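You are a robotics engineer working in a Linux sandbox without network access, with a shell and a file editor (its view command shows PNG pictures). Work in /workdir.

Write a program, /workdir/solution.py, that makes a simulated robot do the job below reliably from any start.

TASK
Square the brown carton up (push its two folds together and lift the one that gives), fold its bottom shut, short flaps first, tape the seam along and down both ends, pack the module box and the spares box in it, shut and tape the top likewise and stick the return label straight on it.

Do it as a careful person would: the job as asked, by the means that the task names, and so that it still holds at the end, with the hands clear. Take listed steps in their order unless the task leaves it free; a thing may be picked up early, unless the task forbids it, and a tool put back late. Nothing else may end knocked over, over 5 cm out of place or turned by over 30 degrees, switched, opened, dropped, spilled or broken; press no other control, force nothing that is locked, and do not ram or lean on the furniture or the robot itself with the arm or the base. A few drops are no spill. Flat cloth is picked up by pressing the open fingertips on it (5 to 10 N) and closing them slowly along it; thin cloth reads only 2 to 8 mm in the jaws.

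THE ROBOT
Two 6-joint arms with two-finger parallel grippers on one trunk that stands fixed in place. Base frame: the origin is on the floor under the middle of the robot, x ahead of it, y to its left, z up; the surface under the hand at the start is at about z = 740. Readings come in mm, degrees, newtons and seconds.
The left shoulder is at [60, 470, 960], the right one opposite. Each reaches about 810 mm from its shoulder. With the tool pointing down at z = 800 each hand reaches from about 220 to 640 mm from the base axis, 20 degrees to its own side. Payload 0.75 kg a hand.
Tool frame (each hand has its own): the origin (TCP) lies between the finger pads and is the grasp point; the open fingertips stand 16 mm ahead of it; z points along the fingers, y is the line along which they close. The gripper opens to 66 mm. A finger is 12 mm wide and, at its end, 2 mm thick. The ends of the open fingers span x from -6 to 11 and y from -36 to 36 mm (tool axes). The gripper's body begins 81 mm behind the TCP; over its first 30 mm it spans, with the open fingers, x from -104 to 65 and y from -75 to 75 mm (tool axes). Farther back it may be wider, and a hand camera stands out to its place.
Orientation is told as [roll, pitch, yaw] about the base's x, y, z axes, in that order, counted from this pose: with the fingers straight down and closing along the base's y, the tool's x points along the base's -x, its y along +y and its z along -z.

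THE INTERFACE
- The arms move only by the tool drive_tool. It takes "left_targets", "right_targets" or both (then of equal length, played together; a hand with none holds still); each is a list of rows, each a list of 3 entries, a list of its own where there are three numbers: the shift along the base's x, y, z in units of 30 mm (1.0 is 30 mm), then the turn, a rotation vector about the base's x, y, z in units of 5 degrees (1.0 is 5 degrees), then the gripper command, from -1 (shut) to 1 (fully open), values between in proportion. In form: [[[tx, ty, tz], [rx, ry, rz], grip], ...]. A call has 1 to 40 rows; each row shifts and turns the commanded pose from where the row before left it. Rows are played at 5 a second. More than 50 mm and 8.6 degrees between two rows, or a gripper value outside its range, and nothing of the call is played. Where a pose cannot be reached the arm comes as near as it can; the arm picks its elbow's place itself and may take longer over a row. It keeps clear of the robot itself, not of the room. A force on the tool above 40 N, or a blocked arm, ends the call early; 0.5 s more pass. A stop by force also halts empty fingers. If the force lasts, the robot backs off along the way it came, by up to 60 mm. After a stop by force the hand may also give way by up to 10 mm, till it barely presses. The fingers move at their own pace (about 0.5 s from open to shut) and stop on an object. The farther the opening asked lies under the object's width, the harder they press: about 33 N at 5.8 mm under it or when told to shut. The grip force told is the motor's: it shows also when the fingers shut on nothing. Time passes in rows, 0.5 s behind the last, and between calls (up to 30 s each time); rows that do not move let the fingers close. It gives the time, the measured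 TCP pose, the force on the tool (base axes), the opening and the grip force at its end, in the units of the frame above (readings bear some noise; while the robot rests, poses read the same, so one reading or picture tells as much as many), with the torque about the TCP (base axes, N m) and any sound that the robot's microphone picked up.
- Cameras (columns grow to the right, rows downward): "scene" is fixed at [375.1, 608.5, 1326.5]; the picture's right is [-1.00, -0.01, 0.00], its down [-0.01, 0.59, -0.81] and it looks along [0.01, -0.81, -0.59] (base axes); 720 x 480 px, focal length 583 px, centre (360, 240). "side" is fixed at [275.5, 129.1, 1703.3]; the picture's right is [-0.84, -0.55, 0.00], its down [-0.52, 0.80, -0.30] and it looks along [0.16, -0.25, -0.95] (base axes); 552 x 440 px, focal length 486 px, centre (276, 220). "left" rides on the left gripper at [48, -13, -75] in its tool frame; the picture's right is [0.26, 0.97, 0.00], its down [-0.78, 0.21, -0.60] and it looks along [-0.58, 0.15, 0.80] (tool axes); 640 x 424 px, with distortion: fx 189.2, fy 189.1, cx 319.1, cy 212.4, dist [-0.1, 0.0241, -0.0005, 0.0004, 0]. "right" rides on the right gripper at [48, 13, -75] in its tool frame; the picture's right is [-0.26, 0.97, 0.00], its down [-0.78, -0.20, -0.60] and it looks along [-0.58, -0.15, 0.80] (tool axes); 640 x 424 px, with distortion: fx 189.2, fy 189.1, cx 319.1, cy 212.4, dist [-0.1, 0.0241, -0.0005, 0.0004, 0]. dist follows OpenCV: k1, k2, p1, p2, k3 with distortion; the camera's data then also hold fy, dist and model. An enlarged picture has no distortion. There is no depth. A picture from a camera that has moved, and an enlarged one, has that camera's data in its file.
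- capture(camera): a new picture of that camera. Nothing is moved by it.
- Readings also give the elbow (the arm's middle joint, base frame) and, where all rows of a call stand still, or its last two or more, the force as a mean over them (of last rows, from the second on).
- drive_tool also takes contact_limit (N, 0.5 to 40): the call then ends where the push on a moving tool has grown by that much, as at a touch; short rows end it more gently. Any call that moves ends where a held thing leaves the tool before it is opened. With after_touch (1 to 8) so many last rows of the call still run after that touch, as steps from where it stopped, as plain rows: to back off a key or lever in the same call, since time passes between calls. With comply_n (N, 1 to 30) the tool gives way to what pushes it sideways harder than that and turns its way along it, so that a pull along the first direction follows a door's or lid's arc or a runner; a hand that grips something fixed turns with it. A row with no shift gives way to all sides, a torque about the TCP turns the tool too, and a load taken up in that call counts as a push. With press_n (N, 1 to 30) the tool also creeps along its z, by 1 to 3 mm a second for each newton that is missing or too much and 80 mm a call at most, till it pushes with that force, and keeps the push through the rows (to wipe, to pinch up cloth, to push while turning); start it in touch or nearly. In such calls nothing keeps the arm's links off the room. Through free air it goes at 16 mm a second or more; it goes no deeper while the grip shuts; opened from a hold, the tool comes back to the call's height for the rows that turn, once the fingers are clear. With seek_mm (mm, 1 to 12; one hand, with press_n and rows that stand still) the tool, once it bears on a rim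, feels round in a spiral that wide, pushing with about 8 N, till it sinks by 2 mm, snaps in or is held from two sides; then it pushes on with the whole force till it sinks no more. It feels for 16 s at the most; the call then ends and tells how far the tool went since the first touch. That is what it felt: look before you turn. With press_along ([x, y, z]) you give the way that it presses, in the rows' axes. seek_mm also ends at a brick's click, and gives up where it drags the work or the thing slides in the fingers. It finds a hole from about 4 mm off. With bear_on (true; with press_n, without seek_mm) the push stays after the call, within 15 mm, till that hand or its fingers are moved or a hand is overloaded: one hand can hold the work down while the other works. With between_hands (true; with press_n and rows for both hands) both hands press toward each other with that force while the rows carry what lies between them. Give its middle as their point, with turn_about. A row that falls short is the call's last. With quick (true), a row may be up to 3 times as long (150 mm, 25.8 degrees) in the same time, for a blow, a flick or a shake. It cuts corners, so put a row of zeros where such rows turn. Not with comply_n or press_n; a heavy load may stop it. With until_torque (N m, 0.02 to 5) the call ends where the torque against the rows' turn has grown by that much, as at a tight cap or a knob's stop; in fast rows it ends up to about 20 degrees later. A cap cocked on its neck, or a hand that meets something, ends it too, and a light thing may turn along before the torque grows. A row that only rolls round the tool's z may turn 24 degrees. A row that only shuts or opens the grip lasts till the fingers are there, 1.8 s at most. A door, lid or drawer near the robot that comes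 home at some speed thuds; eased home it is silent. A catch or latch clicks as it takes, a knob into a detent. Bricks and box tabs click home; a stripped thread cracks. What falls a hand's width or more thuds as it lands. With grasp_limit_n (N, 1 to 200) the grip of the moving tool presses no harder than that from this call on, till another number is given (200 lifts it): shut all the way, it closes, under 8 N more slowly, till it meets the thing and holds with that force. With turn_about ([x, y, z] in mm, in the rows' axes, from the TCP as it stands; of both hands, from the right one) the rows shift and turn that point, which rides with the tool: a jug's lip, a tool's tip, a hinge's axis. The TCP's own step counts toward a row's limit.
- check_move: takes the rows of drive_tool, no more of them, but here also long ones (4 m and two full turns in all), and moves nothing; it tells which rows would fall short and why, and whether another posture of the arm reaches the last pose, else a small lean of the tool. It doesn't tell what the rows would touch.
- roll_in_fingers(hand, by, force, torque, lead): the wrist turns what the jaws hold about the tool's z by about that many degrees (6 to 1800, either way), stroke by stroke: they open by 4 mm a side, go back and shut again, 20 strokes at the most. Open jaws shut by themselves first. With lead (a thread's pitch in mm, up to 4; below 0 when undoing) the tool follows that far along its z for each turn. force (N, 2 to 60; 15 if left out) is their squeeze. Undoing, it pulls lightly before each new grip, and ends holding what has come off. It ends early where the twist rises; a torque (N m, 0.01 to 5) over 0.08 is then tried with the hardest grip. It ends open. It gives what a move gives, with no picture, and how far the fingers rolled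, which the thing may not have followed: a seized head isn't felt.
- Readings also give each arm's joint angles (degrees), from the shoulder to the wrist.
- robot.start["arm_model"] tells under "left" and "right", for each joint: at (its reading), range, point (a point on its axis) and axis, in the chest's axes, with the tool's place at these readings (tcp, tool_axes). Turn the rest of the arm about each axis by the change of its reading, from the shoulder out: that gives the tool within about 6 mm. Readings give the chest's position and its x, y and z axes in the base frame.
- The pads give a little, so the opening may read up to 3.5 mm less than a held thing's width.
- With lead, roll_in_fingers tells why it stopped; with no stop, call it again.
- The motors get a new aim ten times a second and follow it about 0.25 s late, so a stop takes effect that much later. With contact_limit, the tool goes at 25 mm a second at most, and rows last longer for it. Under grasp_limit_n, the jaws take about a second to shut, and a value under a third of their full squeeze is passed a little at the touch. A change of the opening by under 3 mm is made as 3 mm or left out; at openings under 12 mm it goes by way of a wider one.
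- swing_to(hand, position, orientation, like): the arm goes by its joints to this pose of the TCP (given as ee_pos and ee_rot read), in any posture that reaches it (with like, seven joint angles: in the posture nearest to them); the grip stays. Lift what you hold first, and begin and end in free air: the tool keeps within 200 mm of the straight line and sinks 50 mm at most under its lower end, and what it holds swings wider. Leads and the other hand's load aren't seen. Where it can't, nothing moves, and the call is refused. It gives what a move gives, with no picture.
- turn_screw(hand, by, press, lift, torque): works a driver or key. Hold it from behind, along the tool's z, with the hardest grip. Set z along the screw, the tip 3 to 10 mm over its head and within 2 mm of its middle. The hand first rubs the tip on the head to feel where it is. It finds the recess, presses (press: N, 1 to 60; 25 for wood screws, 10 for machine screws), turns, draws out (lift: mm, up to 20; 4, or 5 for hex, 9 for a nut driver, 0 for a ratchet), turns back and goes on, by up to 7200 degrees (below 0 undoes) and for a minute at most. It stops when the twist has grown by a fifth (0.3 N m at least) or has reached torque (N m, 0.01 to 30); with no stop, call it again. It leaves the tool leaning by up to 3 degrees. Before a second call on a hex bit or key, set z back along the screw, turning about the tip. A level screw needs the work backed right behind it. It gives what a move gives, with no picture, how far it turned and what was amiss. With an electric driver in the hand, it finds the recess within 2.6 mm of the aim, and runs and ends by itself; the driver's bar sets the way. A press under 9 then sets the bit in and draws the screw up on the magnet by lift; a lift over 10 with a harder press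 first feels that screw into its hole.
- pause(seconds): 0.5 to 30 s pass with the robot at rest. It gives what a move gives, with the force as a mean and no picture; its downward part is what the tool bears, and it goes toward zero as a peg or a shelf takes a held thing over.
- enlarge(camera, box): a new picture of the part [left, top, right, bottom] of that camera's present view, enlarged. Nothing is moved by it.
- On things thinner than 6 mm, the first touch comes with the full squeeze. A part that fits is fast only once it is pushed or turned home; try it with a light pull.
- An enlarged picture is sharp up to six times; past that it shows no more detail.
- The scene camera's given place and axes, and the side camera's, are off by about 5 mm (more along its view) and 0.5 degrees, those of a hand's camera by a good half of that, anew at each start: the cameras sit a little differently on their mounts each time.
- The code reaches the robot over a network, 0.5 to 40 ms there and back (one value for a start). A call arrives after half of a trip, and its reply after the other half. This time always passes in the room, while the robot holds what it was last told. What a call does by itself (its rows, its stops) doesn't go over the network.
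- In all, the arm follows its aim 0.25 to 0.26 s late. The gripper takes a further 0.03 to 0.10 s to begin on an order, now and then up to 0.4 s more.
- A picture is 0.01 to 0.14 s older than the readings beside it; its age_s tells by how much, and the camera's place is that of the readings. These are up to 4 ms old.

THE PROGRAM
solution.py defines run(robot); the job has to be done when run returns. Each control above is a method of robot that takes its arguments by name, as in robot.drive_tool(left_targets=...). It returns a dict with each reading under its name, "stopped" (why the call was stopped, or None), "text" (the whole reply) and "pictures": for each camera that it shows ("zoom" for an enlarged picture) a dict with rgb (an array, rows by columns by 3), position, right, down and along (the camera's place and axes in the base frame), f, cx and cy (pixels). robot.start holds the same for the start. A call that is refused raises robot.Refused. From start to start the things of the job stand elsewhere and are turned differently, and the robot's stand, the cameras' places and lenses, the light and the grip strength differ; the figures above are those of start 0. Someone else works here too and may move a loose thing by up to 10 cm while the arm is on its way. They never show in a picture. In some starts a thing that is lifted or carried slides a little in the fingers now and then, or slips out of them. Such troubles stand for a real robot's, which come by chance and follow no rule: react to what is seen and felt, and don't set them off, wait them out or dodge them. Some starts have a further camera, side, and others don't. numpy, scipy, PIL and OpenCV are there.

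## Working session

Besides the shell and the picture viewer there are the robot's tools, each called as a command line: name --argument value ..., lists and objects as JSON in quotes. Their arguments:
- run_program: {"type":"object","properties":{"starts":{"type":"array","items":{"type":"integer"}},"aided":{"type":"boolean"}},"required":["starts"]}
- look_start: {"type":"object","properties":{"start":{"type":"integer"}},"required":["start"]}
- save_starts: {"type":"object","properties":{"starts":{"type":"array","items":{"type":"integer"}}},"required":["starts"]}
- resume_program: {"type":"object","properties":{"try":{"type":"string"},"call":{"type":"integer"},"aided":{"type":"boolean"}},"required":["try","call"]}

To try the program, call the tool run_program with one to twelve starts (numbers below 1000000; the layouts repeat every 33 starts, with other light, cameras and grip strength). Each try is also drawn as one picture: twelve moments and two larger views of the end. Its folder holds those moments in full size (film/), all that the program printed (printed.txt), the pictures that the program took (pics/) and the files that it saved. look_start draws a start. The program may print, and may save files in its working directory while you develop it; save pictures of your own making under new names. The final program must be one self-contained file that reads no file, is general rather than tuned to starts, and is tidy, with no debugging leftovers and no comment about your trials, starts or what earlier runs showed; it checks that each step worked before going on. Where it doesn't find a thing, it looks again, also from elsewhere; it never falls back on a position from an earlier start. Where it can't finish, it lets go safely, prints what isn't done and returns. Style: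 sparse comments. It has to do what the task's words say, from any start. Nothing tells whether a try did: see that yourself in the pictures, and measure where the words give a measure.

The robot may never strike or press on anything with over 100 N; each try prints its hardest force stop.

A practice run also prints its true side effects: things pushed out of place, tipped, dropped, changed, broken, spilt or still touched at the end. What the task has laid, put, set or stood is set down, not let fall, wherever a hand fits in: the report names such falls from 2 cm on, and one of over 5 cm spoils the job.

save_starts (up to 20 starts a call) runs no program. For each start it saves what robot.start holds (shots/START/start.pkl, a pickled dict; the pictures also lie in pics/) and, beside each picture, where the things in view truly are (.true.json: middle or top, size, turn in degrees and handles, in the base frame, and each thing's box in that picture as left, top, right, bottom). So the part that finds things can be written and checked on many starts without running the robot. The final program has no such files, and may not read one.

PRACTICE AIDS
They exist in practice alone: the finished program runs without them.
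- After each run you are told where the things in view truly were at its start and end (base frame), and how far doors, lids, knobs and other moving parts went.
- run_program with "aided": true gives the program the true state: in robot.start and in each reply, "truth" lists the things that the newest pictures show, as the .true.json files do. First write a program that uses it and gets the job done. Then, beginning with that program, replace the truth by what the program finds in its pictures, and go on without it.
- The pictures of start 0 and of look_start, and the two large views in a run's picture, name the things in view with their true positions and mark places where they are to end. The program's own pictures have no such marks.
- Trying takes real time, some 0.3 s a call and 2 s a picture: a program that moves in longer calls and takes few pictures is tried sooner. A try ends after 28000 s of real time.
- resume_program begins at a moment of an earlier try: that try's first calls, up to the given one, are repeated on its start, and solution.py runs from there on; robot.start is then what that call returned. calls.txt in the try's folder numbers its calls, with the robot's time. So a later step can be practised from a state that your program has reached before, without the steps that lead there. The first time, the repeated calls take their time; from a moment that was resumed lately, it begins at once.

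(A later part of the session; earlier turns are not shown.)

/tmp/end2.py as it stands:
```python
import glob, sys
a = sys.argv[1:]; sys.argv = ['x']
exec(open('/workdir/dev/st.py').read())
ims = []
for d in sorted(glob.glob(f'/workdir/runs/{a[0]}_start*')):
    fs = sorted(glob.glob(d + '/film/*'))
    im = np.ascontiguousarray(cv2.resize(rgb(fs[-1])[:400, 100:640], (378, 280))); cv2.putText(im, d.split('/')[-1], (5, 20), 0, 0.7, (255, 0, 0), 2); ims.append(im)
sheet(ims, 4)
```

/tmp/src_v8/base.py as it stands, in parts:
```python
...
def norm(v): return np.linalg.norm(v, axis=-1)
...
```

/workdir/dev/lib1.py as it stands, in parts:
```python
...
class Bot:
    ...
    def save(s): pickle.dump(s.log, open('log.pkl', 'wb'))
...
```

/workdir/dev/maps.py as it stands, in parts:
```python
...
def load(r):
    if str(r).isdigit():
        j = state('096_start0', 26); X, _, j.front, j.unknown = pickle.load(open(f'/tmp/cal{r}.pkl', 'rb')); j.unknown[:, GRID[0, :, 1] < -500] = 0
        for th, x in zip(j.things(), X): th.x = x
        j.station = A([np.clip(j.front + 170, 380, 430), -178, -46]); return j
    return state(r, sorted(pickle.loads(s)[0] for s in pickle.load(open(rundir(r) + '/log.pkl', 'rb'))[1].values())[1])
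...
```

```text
truly, at the end (base frame, mm): brown carton middle [467.0, -122.0, 790.0], turned -47.0 degrees; module box middle [410.0, -170.0, 762.0], turned 132.0 degrees; brown carton inside top [414.0, -171.0, 748.0], turned -47.0 degrees; spares box middle [413.0, -169.0, 793.0], turned 133.0 degrees; return label middle [386.0, -186.0, 840.0], turned -137.0 degrees; brown carton left top flap middle [368.0, -122.0, 834.0], turned to 89.9 degrees (shut 90.0, open 0.0); brown carton back top flap middle [386.0, -193.0, 838.0], turned to 90.2 degrees (shut 90.0, open 0.0); brown carton front top flap middle [441.0, -146.0, 838.0], turned to 90.2 degrees (shut 90.0, open 0.0); brown carton left wall middle [344.0, -95.0, 790.0], turned to 90.9 degrees (shut 90.0, open 0.0); brown carton back wall middle [360.0, -218.0, 790.0], turned to 89.1 degrees (shut 90.0, open 0.0); brown carton right top flap middle [459.0, -218.0, 834.0], turned to 89.9 degrees (shut 90.0, open 0.0); brown carton left bottom flap middle [368.0, -122.0, 745.0], turned to 89.7 degrees (shut 90.0, open 0.0); brown carton right wall middle [483.0, -244.0, 790.0], turned to 90.9 degrees (shut 90.0, open 0.0); brown carton back bottom flap middle [386.0, -193.0, 742.0], turned to 90.0 degrees (shut 90.0, open 0.0); brown carton front bottom flap middle [441.0, -146.0, 742.0], turned to 90.0 degrees (shut 90.0, open 0.0); brown carton right bottom flap middle [459.0, -218.0, 745.0], turned to 89.7 degrees (shut 90.0, open 0.0)
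truly, parts that move: brown carton back bottom flap turns from 90 (shut) to 0 (open) degrees: 0 at the start, 0 to 90.4 on the way, 90 at the end; brown carton right bottom flap turns from 90 (shut) to 0 (open) degrees: -0 at the start, -0 to 106.7 on the way, 89.7 at the end; brown carton front bottom flap turns from 90 (shut) to 0 (open) degrees: 0 at the start, 0 to 90.4 on the way, 90 at the end; brown carton left bottom flap turns from 90 (shut) to 0 (open) degrees: 0 at the start, 0 to 106.8 on the way, 89.7 at the end; brown carton back wall turns from 90 (shut) to 0 (open) degrees: 178 at the start, 45 to 178 on the way, 89.1 at the end; brown carton right wall turns from 90 (shut) to 0 (open) degrees: 2 at the start, 2 to 135 on the way, 90.9 at the end; brown carton left wall turns from 90 (shut) to 0 (open) degrees: 2 at the start, 2 to 135 on the way, 90.9 at the end; brown carton back top flap turns from 90 (shut) to 0 (open) degrees: 0 at the start, -58.5 to 90.4 on the way, 90.2 at the end

start 286: the program ran to its end; ended at 1223 s after 679 calls; force stops 0; side effects: none; picture: runs/168_start286/film.png
truly, at the start (base frame, mm): brown carton middle [388.0, -74.0, 742.0], turned -103.0 degrees; module box middle [344.0, 84.0, 755.0], turned 176.0 degrees; brown carton inside top [347.0, -64.0, 813.0], turned -103.0 degrees; spares box middle [330.0, 173.0, 756.0], turned -158.0 degrees; return label middle [488.0, 211.0, 815.0], turned -102.0 degrees; label feeder middle [520.0, 204.0, 777.0], turned -102.0 degrees; brown carton back bottom flap middle [273.0, -190.0, 751.0], turned to 0.0 degrees (shut 90.0, open 0.0); brown carton back wall middle [355.0, -210.0, 751.0], turned to 178.0 degrees (shut 90.0, open 0.0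); brown carton front bottom flap middle [306.0, -54.0, 742.0], turned to 0.0 degrees (shut 90.0, open 0.0); brown carton left bottom flap middle [317.0, -26.0, 748.0], turned to 0.0 degrees (shut 90.0, open 0.0); brown carton left wall middle [395.0, -44.0, 748.0], turned to 2.0 degrees (shut 90.0, open 0.0); brown carton right bottom flap middle [270.0, -220.0, 744.0], turned to -0.0 degrees (shut 90.0, open 0.0); brown carton right wall middle [348.0, -239.0, 744.0], turned to 2.0 degrees (shut 90.0, open 0.0); guide pin middle [390.0, 410.0, 753.0], turned -87.0 degrees; brown carton back top flap middle [437.0, -229.0, 751.0], turned to 0.0 degrees (shut 90.0, open 0.0); brown carton left top flap middle [472.0, -63.0, 748.0], turned to 0.0 degrees (shut 90.0, open 0.0)
truly, at the end (base frame, mm): brown carton middle [432.0, -123.0, 790.0], turned -47.0 degrees; module box middle [377.0, -172.0, 762.0], turned -47.0 degrees; brown carton inside top [379.0, -172.0, 748.0], turned -47.0 degrees; spares box middle [378.0, -170.0, 793.0], turned -48.0 degrees; return label middle [353.0, -191.0, 840.0], turned -138.0 degrees; brown carton left top flap middle [334.0, -123.0, 834.0], turned to 89.9 degrees (shut 90.0, open 0.0); brown carton back top flap middle [352.0, -196.0, 838.0], turned to 90.2 degrees (shut 90.0, open 0.0); brown carton front top flap middle [406.0, -147.0, 838.0], turned to 90.2 degrees (shut 90.0, open 0.0); brown carton back wall middle [326.0, -220.0, 790.0], turned to 89.7 degrees (shut 90.0, open 0.0); brown carton left wall middle [309.0, -97.0, 790.0], turned to 90.3 degrees (shut 90.0, open 0.0); brown carton right top flap middle [424.0, -220.0, 834.0], turned to 89.9 degrees (shut 90.0, open 0.0); brown carton right wall middle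 [448.0, -246.0, 790.0], turned to 90.3 degrees (shut 90.0, open 0.0); brown carton left bottom flap middle [334.0, -123.0, 745.0], turned to 89.7 degrees (shut 90.0, open 0.0); brown carton back bottom flap middle [352.0, -196.0, 742.0], turned to 90.0 degrees (shut 90.0, open 0.0); brown carton front bottom flap middle [406.0, -147.0, 742.0], turned to 90.0 degrees (shut 90.0, open 0.0); brown carton right bottom flap middle [424.0, -220.0, 745.0], turned to 89.7 degrees (shut 90.0, open 0.0)
truly, parts that move: brown carton back bottom flap turns from 90 (shut) to 0 (open) degrees: 0 at the start, 0 to 90.4 on the way, 90 at the end; brown carton back wall turns from 90 (shut) to 0 (open) degrees: 178 at the start, 45 to 178 on the way, 89.7 at the end; brown carton front bottom flap turns from 90 (shut) to 0 (open) degrees: 0 at the start, 0 to 90.4 on the way, 90 at the end; brown carton left bottom flap turns from 90 (shut) to 0 (open) degrees: 0 at the start, 0 to 108 on the way, 89.7 at the end; brown carton left wall turns from 90 (shut) to 0 (open) degrees: 2 at the start, 2 to 135 on the way, 90.3 at the end; brown carton right bottom flap turns from 90 (shut) to 0 (open) degrees: -0 at the start, -0 to 106.4 on the way, 89.7 at the end; brown carton right wall turns from 90 (shut) to 0 (open) degrees: 2 at the start, 2 to 135 on the way, 90.3 at the end; brown carton back top flap turns from 90 (shut) to 0 (open) degrees: 0 at the start, -58.4 to 90.4 on the way, 90.2 at the end

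start 287: the program ran to its end; ended at 1179 s after 663 calls; force stops 0; side effects: none; picture: runs/168_start287/film.png
truly, at the start (base frame, mm): brown carton middle [368.0, -159.0, 742.0], turned -66.0 degrees; module box middle [355.0, 99.0, 755.0], turned 65.0 degrees; brown carton inside top [330.0, -176.0, 813.0], turned -66.0 degrees; spares box middle [473.0, 168.0, 756.0], turned 117.0 degrees; return label middle [550.0, 26.0, 815.0], turned -123.0 degrees; brown carton back wall middle [426.0, -286.0, 751.0], turned to 178.0 degrees (shut 90.0, open 0.0); brown carton back top flap middle [502.0, -251.0, 751.0], turned to 0.0 degrees (shut 90.0, open 0.0); brown carton right wall middle [439.0, -314.0, 744.0], turned to 2.0 degrees (shut 90.0, open 0.0); brown carton right top flap middle [511.0, -280.0, 744.0], turned to -0.0 degrees (shut 90.0, open 0.0); brown carton back bottom flap middle [350.0, -321.0, 751.0], turned to 0.0 degrees (shut 90.0, open 0.0); brown carton right bottom flap middle [366.0, -347.0, 744.0], turned to -0.0 degrees (shut 90.0, open 0.0); brown carton front top flap middle [445.0, -124.0, 742.0], turned to 0.0 degrees (shut 90.0, open 0.0); brown carton left wall middle [356.0, -131.0, 748.0], turned to 2.0 degrees (shut 90.0, open 0.0); brown carton left top flap middle [429.0, -98.0, 748.0], turned to 0.0 degrees (shut 90.0, open 0.0); brown carton front bottom flap middle [292.0, -193.0, 742.0], turned to 0.0 degrees (shut 90.0, open 0.0); brown carton left bottom flap middle [283.0, -164.0, 748.0], turned to 0.0 degrees (shut 90.0, open 0.0)
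truly, at the end (base frame, mm): brown carton middle [461.0, -120.0, 790.0], turned -45.0 degrees; module box middle [407.0, -171.0, 762.0], turned 134.0 degrees; brown carton inside top [410.0, -171.0, 748.0], turned -45.0 degrees; spares box middle [409.0, -171.0, 793.0], turned 134.0 degrees; return label middle [388.0, -189.0, 840.0], turned -135.0 degrees; brown carton left top flap middle [362.0, -123.0, 834.0], turned to 89.9 degrees (shut 90.0, open 0.0); brown carton back top flap middle [383.0, -195.0, 838.0], turned to 90.2 degrees (shut 90.0, open 0.0); brown carton front top flap middle [436.0, -145.0, 838.0], turned to 90.2 degrees (shut 90.0, open 0.0); brown carton left wall middle [337.0, -98.0, 790.0], turned to 90.9 degrees (shut 90.0, open 0.0); brown carton back wall middle [357.0, -220.0, 790.0], turned to 89.1 degrees (shut 90.0, open 0.0); brown carton right top flap middle [456.0, -216.0, 834.0], turned to 89.9 degrees (shut 90.0, open 0.0); brown carton left bottom flap middle [362.0, -123.0, 745.0], turned to 89.7 degrees (shut 90.0, open 0.0); brown carton right wall middle [481.0, -242.0, 790.0], turned to 90.9 degrees (shut 90.0, open 0.0); brown carton back bottom flap middle [383.0, -195.0, 742.0], turned to 90.0 degrees (shut 90.0, open 0.0); brown carton front bottom flap middle [436.0, -145.0, 742.0], turned to 90.0 degrees (shut 90.0, open 0.0); label feeder middle [578.0, 8.0, 777.0], turned -123.0 degrees
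truly, parts that move: brown carton back wall turns from 90 (shut) to 0 (open) degrees: 178 at the start, 45 to 178 on the way, 89.1 at the end; brown carton back top flap turns from 90 (shut) to 0 (open) degrees: 0 at the start, -58.4 to 90.4 on the way, 90.2 at the end; brown carton right wall turns from 90 (shut) to 0 (open) degrees: 2 at the start, 2 to 135 on the way, 90.9 at the end; brown carton right top flap turns from 90 (shut) to 0 (open) degrees: -0 at the start, -0.1 to 103.5 on the way, 89.9 at the end; brown carton back bottom flap turns from 90 (shut) to 0 (open) degrees: 0 at the start, 0 to 90.4 on the way, 90 at the end; brown carton right bottom flap turns from 90 (shut) to 0 (open) degrees: -0 at the start, -0 to 106.9 on the way, 89.7 at the end; brown carton front top flap turns from 90 (shut) to 0 (open) degrees: 0 at the start, -57.1 to 90.4 on the way, 90.2 at the end; brown carton left wall turns from 90 (shut) to 0 (open) degrees: 2 at the start, 2 to 135 on the way, 90.9 at the end
Trouble with squaring the carton up: the module box has moved

start 288: the program ran to its end; ended at 1220 s after 687 calls; force stops 0; side effects: none; picture: runs/168_start288/film.png
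truly, at the start (base frame, mm): brown carton middle [337.0, -168.0, 742.0], turned -77.0 degrees; module box middle [318.0, 34.0, 755.0], turned -7.0 degrees; brown carton inside top [296.0, -178.0, 813.0], turned -77.0 degrees; spares box middle [308.0, 138.0, 756.0], turned -103.0 degrees; return label middle [446.0, 153.0, 815.0], turned -93.0 degrees; brown carton left wall middle [330.0, -139.0, 748.0], turned to 2.0 degrees (shut 90.0, open 0.0); brown carton left top flap middle [408.0, -121.0, 748.0], turned to 0.0 degrees (shut 90.0, open 0.0); brown carton front top flap middle [419.0, -149.0, 742.0], turned to 0.0 degrees (shut 90.0, open 0.0); brown carton back wall middle [370.0, -304.0, 751.0], turned to 178.0 degrees (shut 90.0, open 0.0); brown carton back top flap middle [451.0, -285.0, 751.0], turned to 0.0 degrees (shut 90.0, open 0.0); brown carton left bottom flap middle [252.0, -158.0, 748.0], turned to 0.0 degrees (shut 90.0, open 0.0); brown carton front bottom flap middle [255.0, -188.0, 742.0], turned to 0.0 degrees (shut 90.0, open 0.0); brown carton right wall middle [377.0, -334.0, 744.0], turned to 2.0 degrees (shut 90.0, open 0.0); brown carton right top flap middle [454.0, -315.0, 744.0], turned to -0.0 degrees (shut 90.0, open 0.0); brown carton back bottom flap middle [288.0, -324.0, 751.0], turned to 0.0 degrees (shut 90.0, open 0.0); brown carton right bottom flap middle [299.0, -352.0, 744.0], turned to -0.0 degrees (shut 90.0, open 0.0)
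truly, at the end (base frame, mm): brown carton middle [426.0, -115.0, 790.0], turned -47.0 degrees; module box middle [371.0, -165.0, 762.0], turned 132.0 degrees; brown carton inside top [373.0, -164.0, 748.0], turned -47.0 degrees; spares box middle [368.0, -161.0, 793.0], turned -47.0 degrees; return label middle [350.0, -184.0, 840.0], turned -137.0 degrees; brown carton left top flap middle [326.0, -115.0, 834.0], turned to 89.9 degrees (shut 90.0, open 0.0); brown carton back top flap middle [344.0, -186.0, 838.0], turned to 90.2 degrees (shut 90.0, open 0.0); brown carton front top flap middle [400.0, -140.0, 838.0], turned to 90.2 degrees (shut 90.0, open 0.0); brown carton left wall middle [303.0, -88.0, 790.0], turned to 91.4 degrees (shut 90.0, open 0.0); brown carton back wall middle [318.0, -210.0, 790.0], turned to 88.6 degrees (shut 90.0, open 0.0); brown carton right top flap middle [417.0, -211.0, 834.0], turned to 89.9 degrees (shut 90.0, open 0.0); brown carton left bottom flap middle [326.0, -115.0, 745.0], turned to 89.7 degrees (shut 90.0, open 0.0); brown carton right wall middle [441.0, -238.0, 790.0], turned to 91.4 degrees (shut 90.0, open 0.0); brown carton back bottom flap middle [344.0, -186.0, 742.0], turned to 90.0 degrees (shut 90.0, open 0.0); brown carton front bottom flap middle [400.0, -140.0, 742.0], turned to 90.0 degrees (shut 90.0, open 0.0); label feeder middle [479.0, 152.0, 777.0], turned -93.0 degrees
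truly, parts that move: brown carton left wall turns from 90 (shut) to 0 (open) degrees: 2 at the start, 2 to 135 on the way, 91.4 at the end; brown carton left top flap turns from 90 (shut) to 0 (open) degrees: 0 at the start, -1.5 to 109.1 on the way, 89.9 at the end; brown carton front top flap turns from 90 (shut) to 0 (open) degrees: 0 at the start, -57.1 to 90.4 on the way, 90.2 at the end; brown carton back wall turns from 90 (shut) to 0 (open) degrees: 178 at the start, 45 to 178 on the way, 88.6 at the end; brown carton back top flap turns from 90 (shut) to 0 (open) degrees: 0 at the start, -58.7 to 90.4 on the way, 90.2 at the end; brown carton left bottom flap turns from 90 (shut) to 0 (open) degrees: 0 at the start, -0.4 to 109.2 on the way, 89.7 at the end; brown carton front bottom flap turns from 90 (shut) to 0 (open) degrees: 0 at the start, 0 to 90.4 on the way, 90 at the end; brown carton right wall turns from 90 (shut) to 0 (open) degrees: 2 at the start, 2 to 135 on the way, 91.4 at the end
Trouble with packing the spares box: an arm fell short of its goal

start 289: the program ran to its end; ended at 1247 s after 680 calls; force stops 0; side effects: none; picture: runs/168_start289/film.png
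truly, at the start (base frame, mm): brown carton middle [320.0, 16.0, 742.0], turned -102.0 degrees; module box middle [320.0, 196.0, 755.0], turned -2.0 degrees; brown carton inside top [279.0, 25.0, 813.0], turned -102.0 degrees; spares box middle [300.0, 300.0, 756.0], turned -22.0 degrees; return label middle [462.0, 329.0, 815.0], turned -106.0 degrees; brown carton left wall middle [327.0, 45.0, 748.0], turned to 2.0 degrees (shut 90.0, open 0.0); brown carton left bottom flap middle [249.0, 62.0, 748.0], turned to 0.0 degrees (shut 90.0, open 0.0); brown carton front bottom flap middle [239.0, 34.0, 742.0], turned to 0.0 degrees (shut 90.0, open 0.0); brown carton back wall middle [290.0, -121.0, 751.0], turned to 178.0 degrees (shut 90.0, open 0.0); brown carton back bottom flap middle [208.0, -103.0, 751.0], turned to 0.0 degrees (shut 90.0, open 0.0); brown carton left top flap middle [405.0, 28.0, 748.0], turned to 0.0 degrees (shut 90.0, open 0.0); brown carton front top flap middle [402.0, -3.0, 742.0], turned to 0.0 degrees (shut 90.0, open 0.0); brown carton right wall middle [284.0, -151.0, 744.0], turned to 2.0 degrees (shut 90.0, open 0.0); brown carton right bottom flap middle [206.0, -133.0, 744.0], turned to -0.0 degrees (shut 90.0, open 0.0); brown carton back top flap middle [372.0, -139.0, 751.0], turned to 0.0 degrees (shut 90.0, open 0.0); brown carton right top flap middle [362.0, -168.0, 744.0], turned to -0.0 degrees (shut 90.0, open 0.0)
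truly, at the end (base frame, mm): brown carton middle [425.0, -80.0, 790.0], turned -45.0 degrees; module box middle [370.0, -133.0, 762.0], turned -46.0 degrees; brown carton inside top [374.0, -130.0, 748.0], turned -45.0 degrees; spares box middle [371.0, -132.0, 793.0], turned -45.0 degrees; return label middle [346.0, -154.0, 840.0], turned -136.0 degrees; brown carton front top flap middle [400.0, -105.0, 838.0], turned to 90.2 degrees (shut 90.0, open 0.0); brown carton right top flap middle [420.0, -175.0, 834.0], turned to 89.9 degrees (shut 90.0, open 0.0); brown carton back top flap middle [346.0, -153.0, 838.0], turned to 90.2 degrees (shut 90.0, open 0.0); brown carton left top flap middle [325.0, -82.0, 834.0], turned to 89.9 degrees (shut 90.0, open 0.0); brown carton right wall middle [444.0, -201.0, 790.0], turned to 91.5 degrees (shut 90.0, open 0.0); brown carton back wall middle [320.0, -178.0, 790.0], turned to 88.5 degrees (shut 90.0, open 0.0); brown carton left wall middle [301.0, -56.0, 790.0], turned to 91.5 degrees (shut 90.0, open 0.0); brown carton front bottom flap middle [400.0, -105.0, 742.0], turned to 90.0 degrees (shut 90.0, open 0.0); brown carton back bottom flap middle [346.0, -153.0, 742.0], turned to 90.0 degrees (shut 90.0, open 0.0); brown carton left bottom flap middle [325.0, -82.0, 745.0], turned to 89.7 degrees (shut 90.0, open 0.0); blue tape gun middle [435.0, -295.0, 769.0], turned 2.0 degrees
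truly, parts that move: brown carton left wall turns from 90 (shut) to 0 (open) degrees: 2 at the start, 2 to 135 on the way, 91.5 at the end; brown carton left bottom flap turns from 90 (shut) to 0 (open) degrees: 0 at the start, 0 to 104.9 on the way, 89.7 at the end; brown carton front bottom flap turns from 90 (shut) to 0 (open) degrees: 0 at the start, 0 to 90.4 on the way, 90 at the end; brown carton back wall turns from 90 (shut) to 0 (open) degrees: 178 at the start, 45 to 178 on the way, 88.5 at the end; brown carton back bottom flap turns from 90 (shut) to 0 (open) degrees: 0 at the start, -0.6 to 90.4 on the way, 90 at the end; brown carton left top flap turns from 90 (shut) to 0 (open) degrees: 0 at the start, -0.2 to 97.2 on the way, 89.9 at the end; brown carton front top flap turns from 90 (shut) to 0 (open) degrees: 0 at the start, -57.3 to 90.4 on the way, 90.2 at the end; brown carton right wall turns from 90 (shut) to 0 (open) degrees: 2 at the start, 2 to 135 on the way, 91.5 at the end
```

```bash
cd /workdir; cmp solution.py keep/final_v9.py && echo same; wc solution.py; ls runs/168 | head -30; python3 /tmp/end2.py 168; ls -la /tmp/o.png
```

```text
same
  2236  14042 106899 solution.py
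-rw-r--r-- 1 agent agent 1061981 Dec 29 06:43 /tmp/o.pngls: cannot access 'runs/168': No such file or directory
```

```bash
cd /workdir; cat /tmp/end2.py; echo ----; cat /tmp/ends.py; ls runs | tail -15
```

```text
import glob, sys
a = sys.argv[1:]; sys.argv = ['x']
exec(open('/workdir/dev/st.py').read())
ims = []
for d in sorted(glob.glob(f'/workdir/runs/{a[0]}_start*')):
    fs = sorted(glob.glob(d + '/film/*'))
    im = np.ascontiguousarray(cv2.resize(rgb(fs[-1])[:400, 100:640], (378, 280))); cv2.putText(im, d.split('/')[-1], (5, 20), 0, 0.7, (255, 0, 0), 2); ims.append(im)
sheet(ims, 4)
----
# python3 /tmp/ends.py prefix "start x y yaw" ... : crops of both end walls from the late pictures
import sys, glob, json, numpy as np, cv2
from PIL import Image
pre = sys.argv[1]; tiles = []
for spec in sys.argv[2:]:
    s, x, y, yaw = spec.split(); x, y, yaw = float(x), float(y), np.radians(float(yaw))
    d = f'/workdir/runs/{pre}_start{s}'
    fs = sorted(glob.glob(d + '/pics/*.png'), key=lambda f: int(f.split('/')[-1].split('_')[0]))[-int(__import__('os').environ.get('N',40)):]
    ex = np.array([np.cos(yaw), np.sin(yaw), 0]); ex *= np.sign(ex[0]); ey = np.cross([0, 0, 1], ex)
    for end in (1, -1):
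        u, z = np.meshgrid(np.linspace(-95, 95, 190) * end, np.linspace(865, 720, 145))
        P = np.array([x, y, 0]) + 104 * end * ex + u[..., None] * ey + z[..., None] * np.array([0, 0, 1])
        best = []
        for f in fs:
            try: c = json.load(open(f[:-4] + '.json'))
            except FileNotFoundError:
                g = sorted(glob.glob(d + '/pics/*' + f.split('_')[-1][:-4] + '.json'))
                if not g: continue
                c = json.load(open(g[0]))
            o = np.array(c['position']); v = o - P[72, 95]; face = v @ ex * end / np.linalg.norm(v)
            if face < 0.25: continue
            q = (P - o) @ np.array([c['right'], c['down'], c['along']]).T
            if q[..., 2].min() < 10: continue
            n = q[..., :2] / q[..., 2:]; k = c.get('dist', [0] * 5); r2 = (n ** 2).sum(-1, keepdims=True)
            px = (n * (1 + k[0] * r2 + k[1] * r2 ** 2) * c['f'] + [c['cx'], c['cy']]).astype(np.float32)
            im = cv2.remap(np.array(Image.open(f).convert('RGB')), px[..., 0], px[..., 1], cv2.INTER_CUBIC)
            w = im[35:115, 35:155].astype(float); brown = ((w[..., 0] > w[..., 1] * 1.08) & (w[..., 1] > w[..., 2] * 1.05)).mean()
            best.append((brown ** 6 * face * c['f'] / np.linalg.norm(v), f, im))
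        im = max(best, key=lambda b: b[0])[2] if best else np.zeros((145, 190, 3), np.uint8)
        im = np.clip(im * (150 / max(np.percentile(im[35:115, 35:155, 0], 80), 30)), 0, 255).astype(np.uint8)
        im = np.ascontiguousarray(cv2.resize(im, None, fx=1.6, fy=1.6)); cv2.putText(im, f'{s} {end:+d}', (4, 18), 0, 0.6, (255, 255, 0), 2); tiles.append(im)
while len(tiles) % 4: tiles.append(tiles[0] * 0)
Image.fromarray(np.vstack([np.hstack(tiles[i:i + 4]) for i in range(0, len(tiles), 4)])).save('/tmp/o.png')
165_start303
166_start269
166_start277
166_start282
167_start277
168_start283
168_start284
168_start285
168_start286
168_start287
168_start288
168_start289
168_start302
168_start310
168_start315
```

View /tmp/o.png

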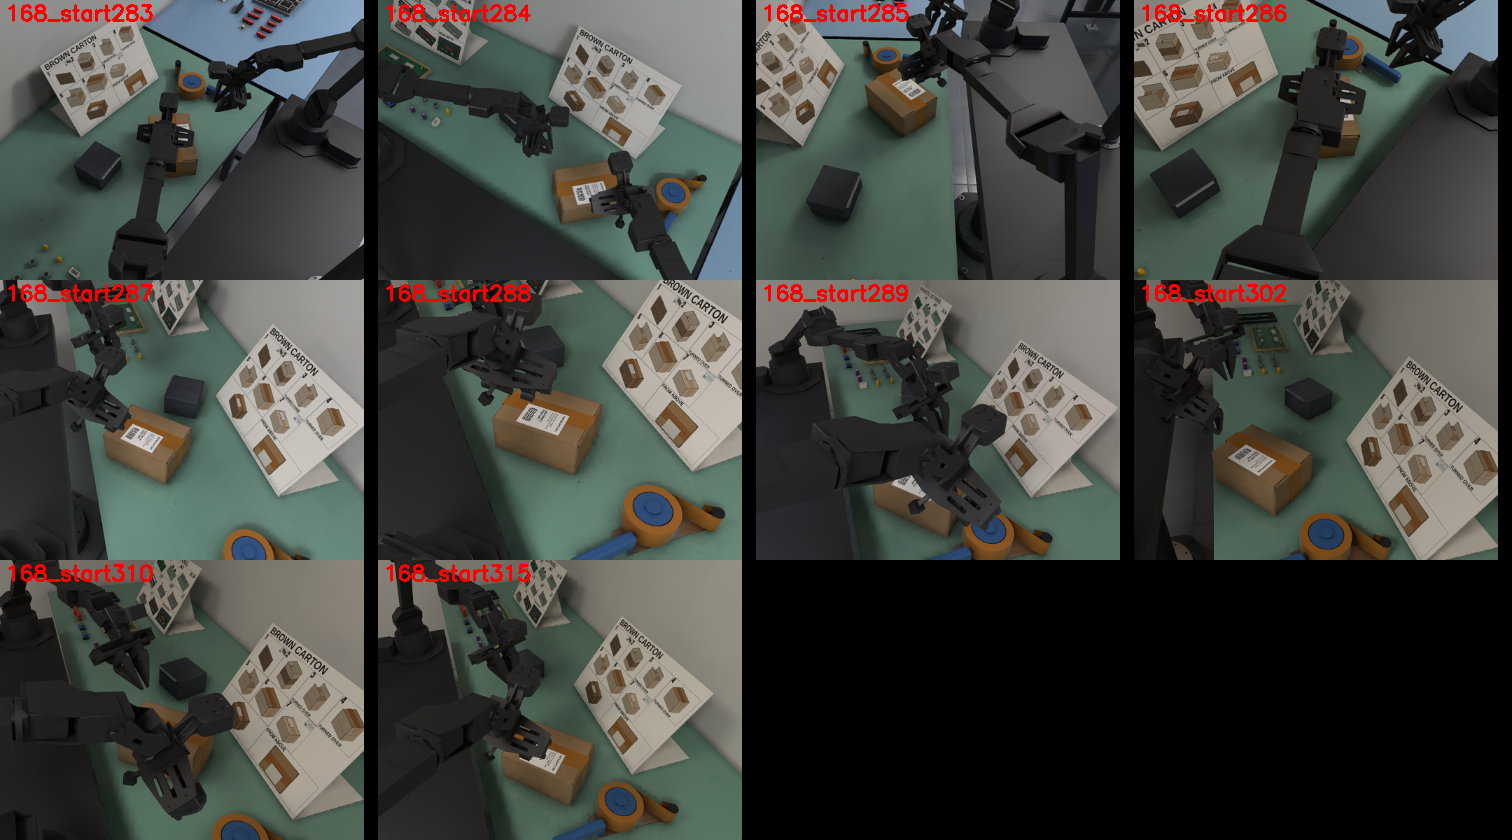

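```bash
cd /workdir; N=36 python3 /tmp/ends.py 168 "315 375 -166 -46" "310 383 -165 -46" "302 421 -170 -47" "283 410 -167 -46" "284 377 -163 -44" "285 414 -171 -47" "286 379 -172 -47" "287 410 -171 -45" "288 373 -164 -47" "289 374 -130 -45"
```

```text
(no output)
```

View /tmp/o.png

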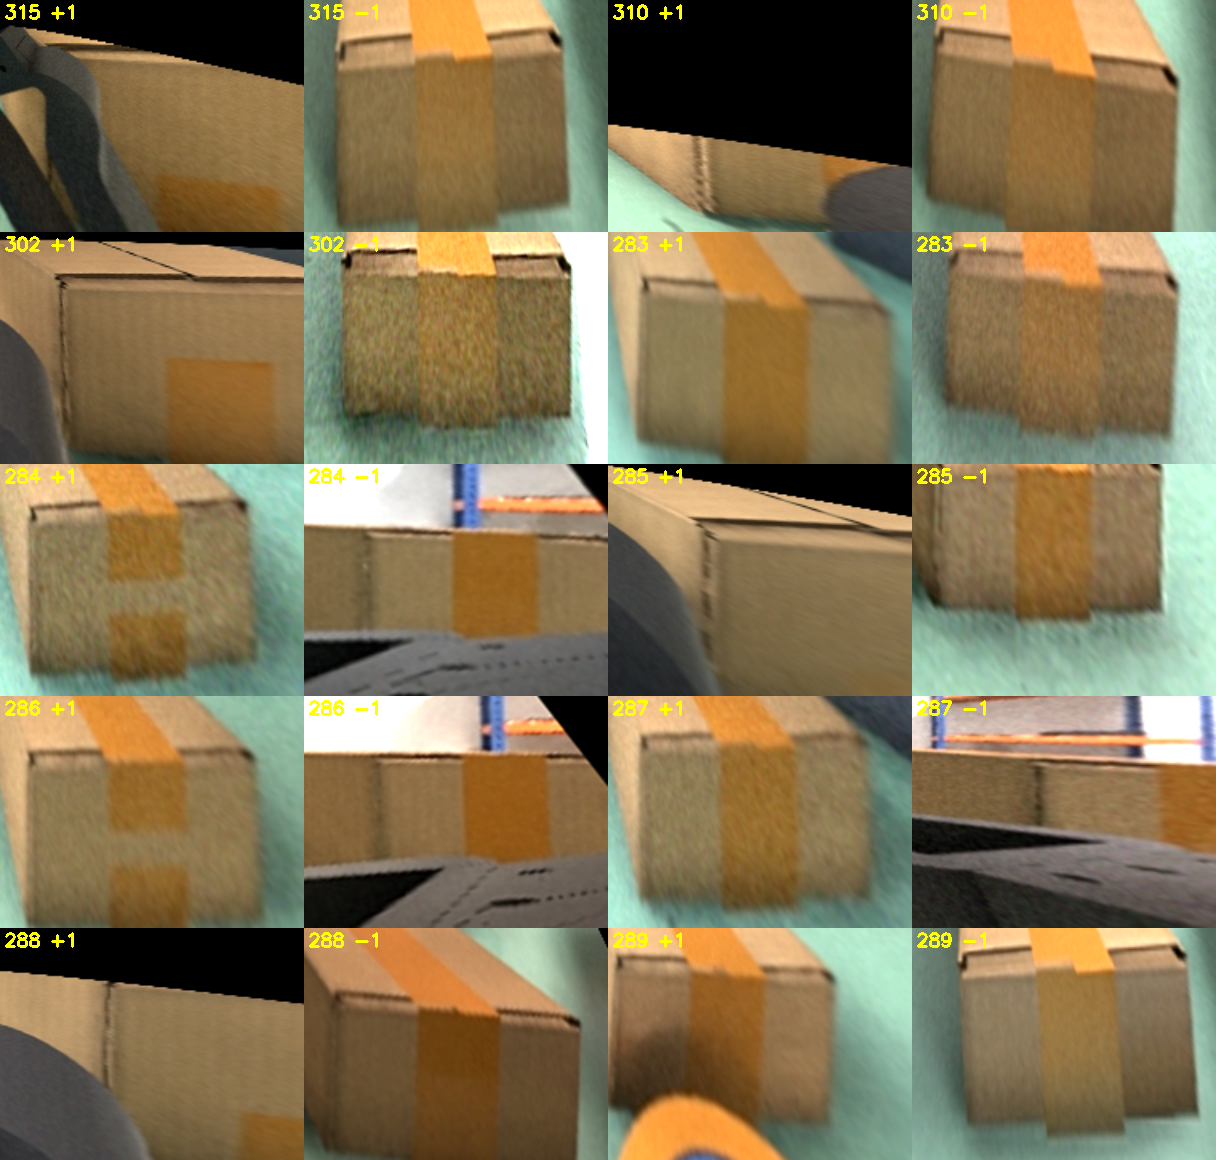

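```bash
cd /workdir; for n in 12 20 26; do N=$n python3 /tmp/ends.py 168 "315 375 -166 -46" "310 383 -165 -46" "302 421 -170 -47" "285 414 -171 -47" "288 373 -164 -47"; cp /tmp/o.png /tmp/o$n.png; done; python3 - <<'E'
from PIL import Image
import numpy as np
rows=[]
for n in (12,20,26):
    a=np.array(Image.open(f'/tmp/o{n}.png')); h=a.shape[0]//3; w=a.shape[1]//4
    t=[a[(i//4)*h:(i//4+1)*h,(i%4)*w:(i%4+1)*w] for i in (0,2,4,6,8)]
    rows.append(np.hstack(t))
Image.fromarray(np.vstack(rows)).save('/tmp/o.png')
E
ls runs/168_start315; ls runs/168_start315/film; ls runs/168_start315/pics/*.png | sort -t/ -k4 -n | tail -30
```

```text
calls.txt
film
film.png
pics
printed.txt
solution.py
00_0s.png
01_116s.png
02_321s.png
03_501s.png
04_628s.png
05_742s.png
06_845s.png
07_913s.png
08_975s.png
09_1086s.png
10_1141s.png
11_1197s.png
runs/168_start315/pics/586_scene.png
runs/168_start315/pics/619_left.png
runs/168_start315/pics/620_right.png
runs/168_start315/pics/621_scene.png
runs/168_start315/pics/623_left.png
runs/168_start315/pics/624_right.png
runs/168_start315/pics/625_scene.png
runs/168_start315/pics/629_left.png
runs/168_start315/pics/630_right.png
runs/168_start315/pics/631_scene.png
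runs/168_start315/pics/634_left.png
runs/168_start315/pics/635_right.png
runs/168_start315/pics/636_scene.png
runs/168_start315/pics/640_left.png
runs/168_start315/pics/641_right.png
runs/168_start315/pics/642_scene.png
runs/168_start315/pics/648_left.png
runs/168_start315/pics/649_right.png
runs/168_start315/pics/650_scene.png
runs/168_start315/pics/654_left.png
runs/168_start315/pics/655_right.png
runs/168_start315/pics/656_scene.png
runs/168_start315/pics/659_right.png
runs/168_start315/pics/660_scene.png
runs/168_start315/pics/694_left.png
runs/168_start315/pics/695_right.png
runs/168_start315/pics/696_scene.png
runs/168_start315/pics/697_left.png
runs/168_start315/pics/698_right.png
runs/168_start315/pics/699_scene.png
```

View /tmp/o.png

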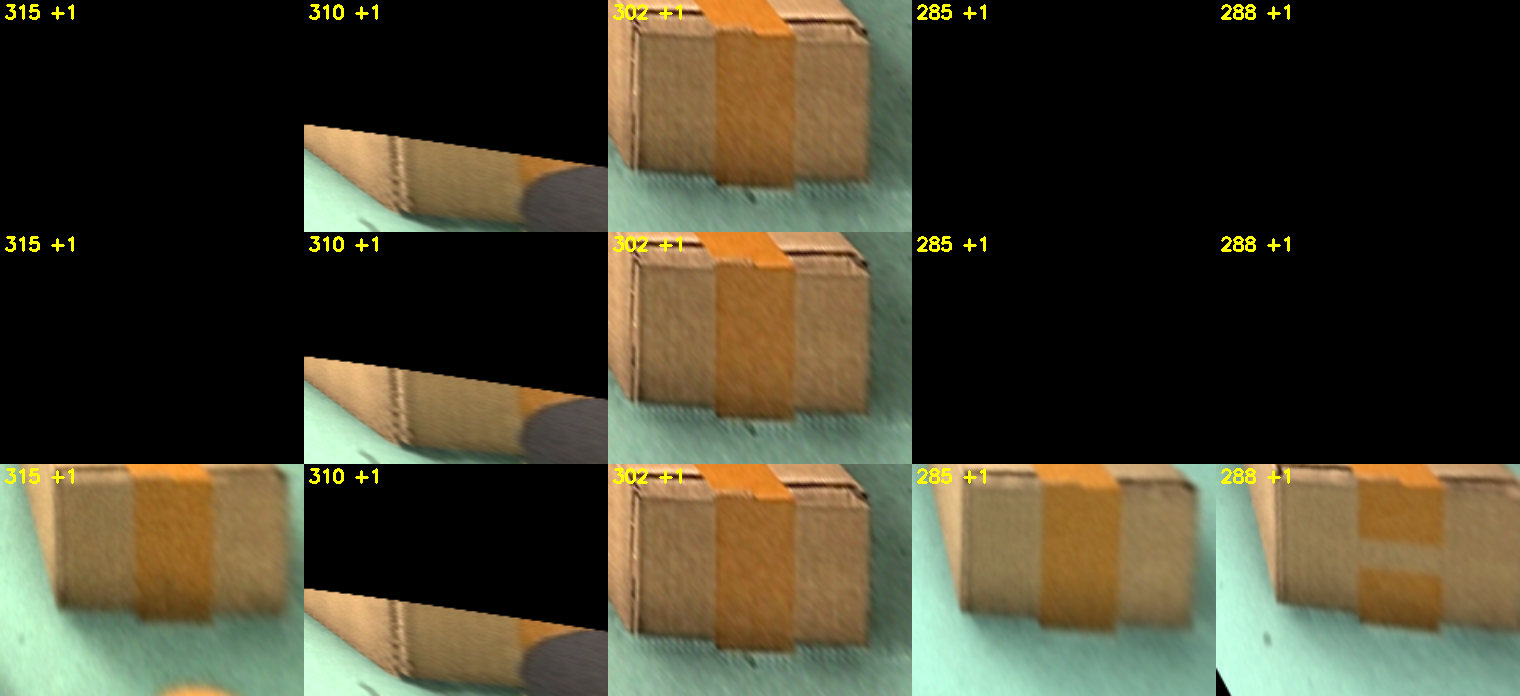

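```bash
cd /workdir; python3 - <<'E'
import glob, numpy as np, cv2
from PIL import Image
fs=sorted(glob.glob('runs/168_start310/pics/*.png'), key=lambda f:int(f.split('/')[-1].split('_')[0]))[-30:]
fs=[f for f in fs if 'scene' not in f and 'side' not in f][:16]
t=[]
for f in fs:
    im=np.ascontiguousarray(cv2.resize(np.array(Image.open(f).convert('RGB')),(400,265))); cv2.putText(im,f.split('/')[-1],(4,18),0,0.6,(255,255,0),2); t.append(im)
while len(t)%4: t.append(t[0]*0)
Image.fromarray(np.vstack([np.hstack(t[i:i+4]) for i in range(0,len(t),4)])).save('/tmp/o.png')
E
tail -20 runs/168_start310/printed.txt
```

```text
(no output)
```

View /tmp/o.png

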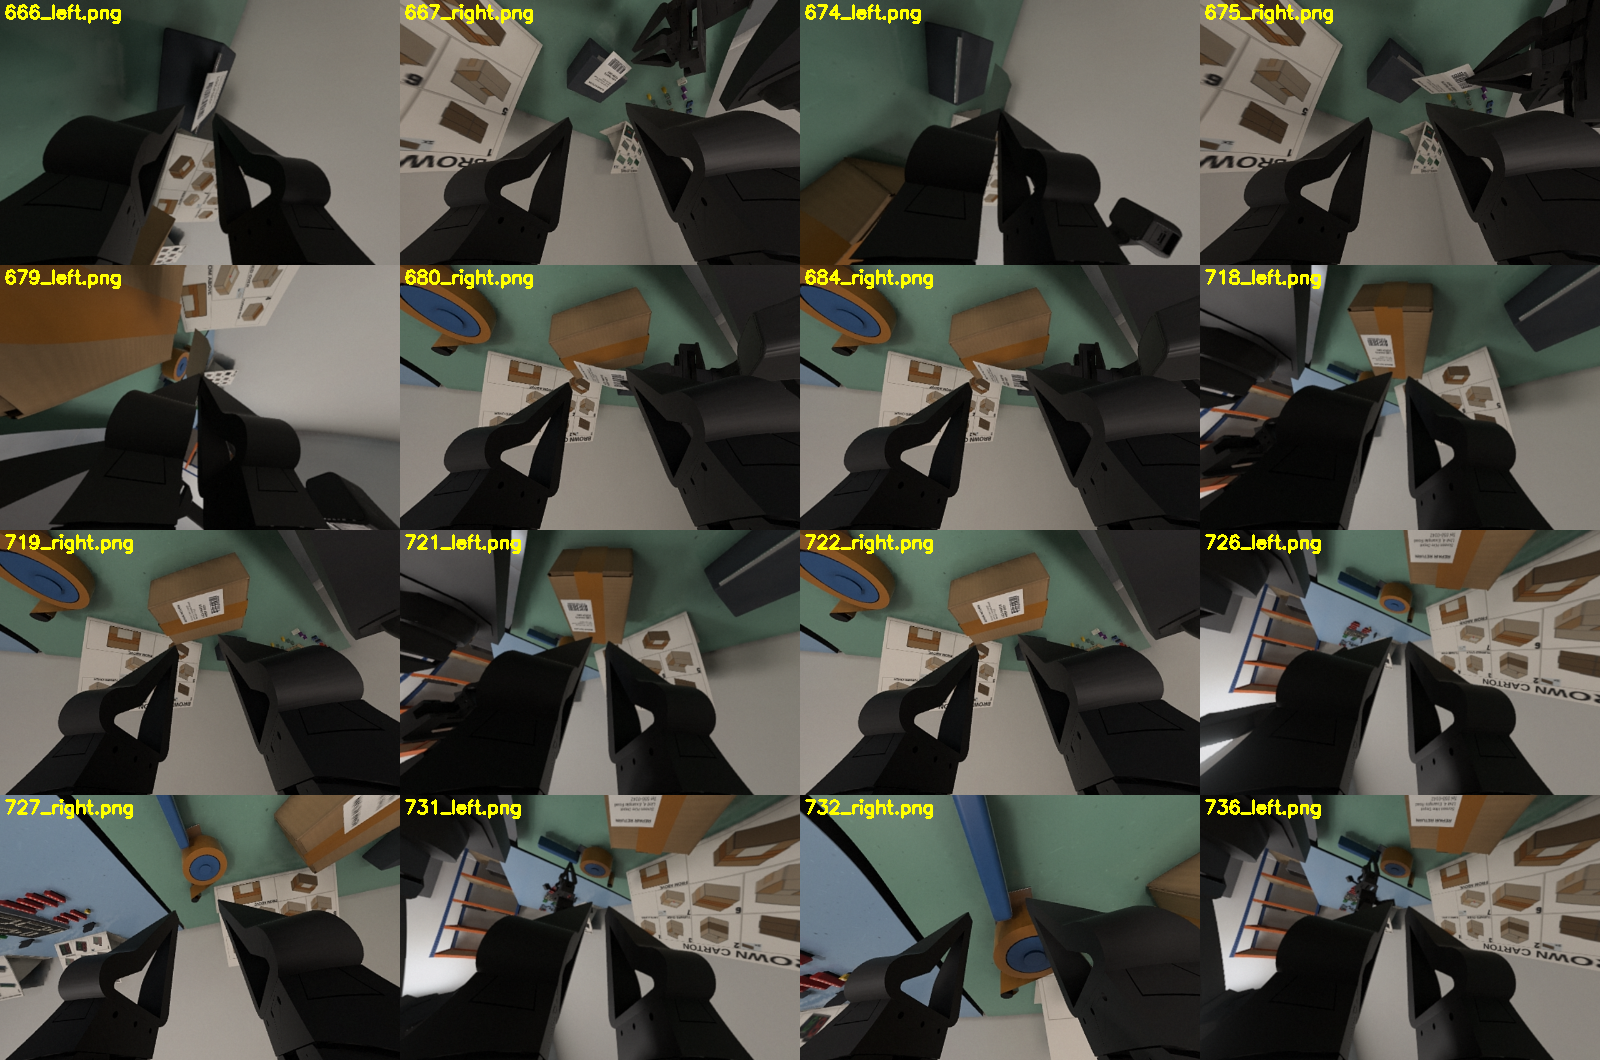

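```bash
cd /workdir; cat > /tmp/ends2.py <<'E'
# python3 /tmp/ends2.py prefix "start x y yaw" ... : latest picture that holds the whole end wall
import sys, glob, json, os, numpy as np, cv2
from PIL import Image
pre = sys.argv[1]; tiles = []
for spec in sys.argv[2:]:
    s, x, y, yaw = spec.split(); x, y, yaw = float(x), float(y), np.radians(float(yaw))
    d = f'/workdir/runs/{pre}_start{s}'
    fs = sorted(glob.glob(d + '/pics/*.png'), key=lambda f: int(f.split('/')[-1].split('_')[0]))[-int(os.environ.get('N',60)):]
    ex = np.array([np.cos(yaw), np.sin(yaw), 0]); ex *= np.sign(ex[0]); ey = np.cross([0, 0, 1], ex)
    for end in (1, -1):
        u, z = np.meshgrid(np.linspace(-110, 110, 200) * end, np.linspace(875, 715, 145))
        P = np.array([x, y, 0]) + 104 * end * ex + u[..., None] * ey + z[..., None] * np.array([0, 0, 1])
        pick = None
        for f in fs[::-1]:
            try: c = json.load(open(f[:-4] + '.json'))
            except FileNotFoundError:
                g = sorted(glob.glob(d + '/pics/*' + f.split('_')[-1][:-4] + '.json'))
                if not g: continue
                c = json.load(open(g[0]))
            o = np.array(c['position']); v = o - P[72, 100]; face = v @ ex * end / np.linalg.norm(v)
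            if face < 0.3: continue
            q = (P - o) @ np.array([c['right'], c['down'], c['along']]).T
            if q[..., 2].min() < 10: continue
            n = q[..., :2] / q[..., 2:]; k = c.get('dist', [0] * 5); r2 = (n ** 2).sum(-1, keepdims=True)
            px = (n * (1 + k[0] * r2 + k[1] * r2 ** 2) * c['f'] + [c['cx'], c['cy']]).astype(np.float32)
            im = cv2.remap(np.array(Image.open(f).convert('RGB')), px[..., 0], px[..., 1], cv2.INTER_CUBIC)
            w = im[40:110, 50:150].astype(float); brown = ((w[..., 0] > w[..., 1] * 1.04) & (w[..., 1] > w[..., 2] * 1.05) & (w[..., 0] > 35)).mean()
            if brown > float(os.environ.get('B', .8)): pick = f, im; break
        f, im = pick or ('none', np.zeros((145, 200, 3), np.uint8))
        im = np.clip(im * (150 / max(np.percentile(im[35:115, 35:155, 0], 80), 30)), 0, 255).astype(np.uint8)
        im = np.ascontiguousarray(cv2.resize(im, None, fx=1.6, fy=1.6)); cv2.putText(im, f'{s} {end:+d} {f.split("/")[-1][:-4]}', (4, 18), 0, 0.6, (255, 255, 0), 2); tiles.append(im)
while len(tiles) % 4: tiles.append(tiles[0] * 0)
Image.fromarray(np.vstack([np.hstack(tiles[i:i + 4]) for i in range(0, len(tiles), 4)])).save('/tmp/o.png')
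E
python3 /tmp/ends2.py 168 "310 383 -165 -46" "289 374 -130 -45" "287 410 -171 -45" "284 377 -163 -44"
```

```text
(no output)
```

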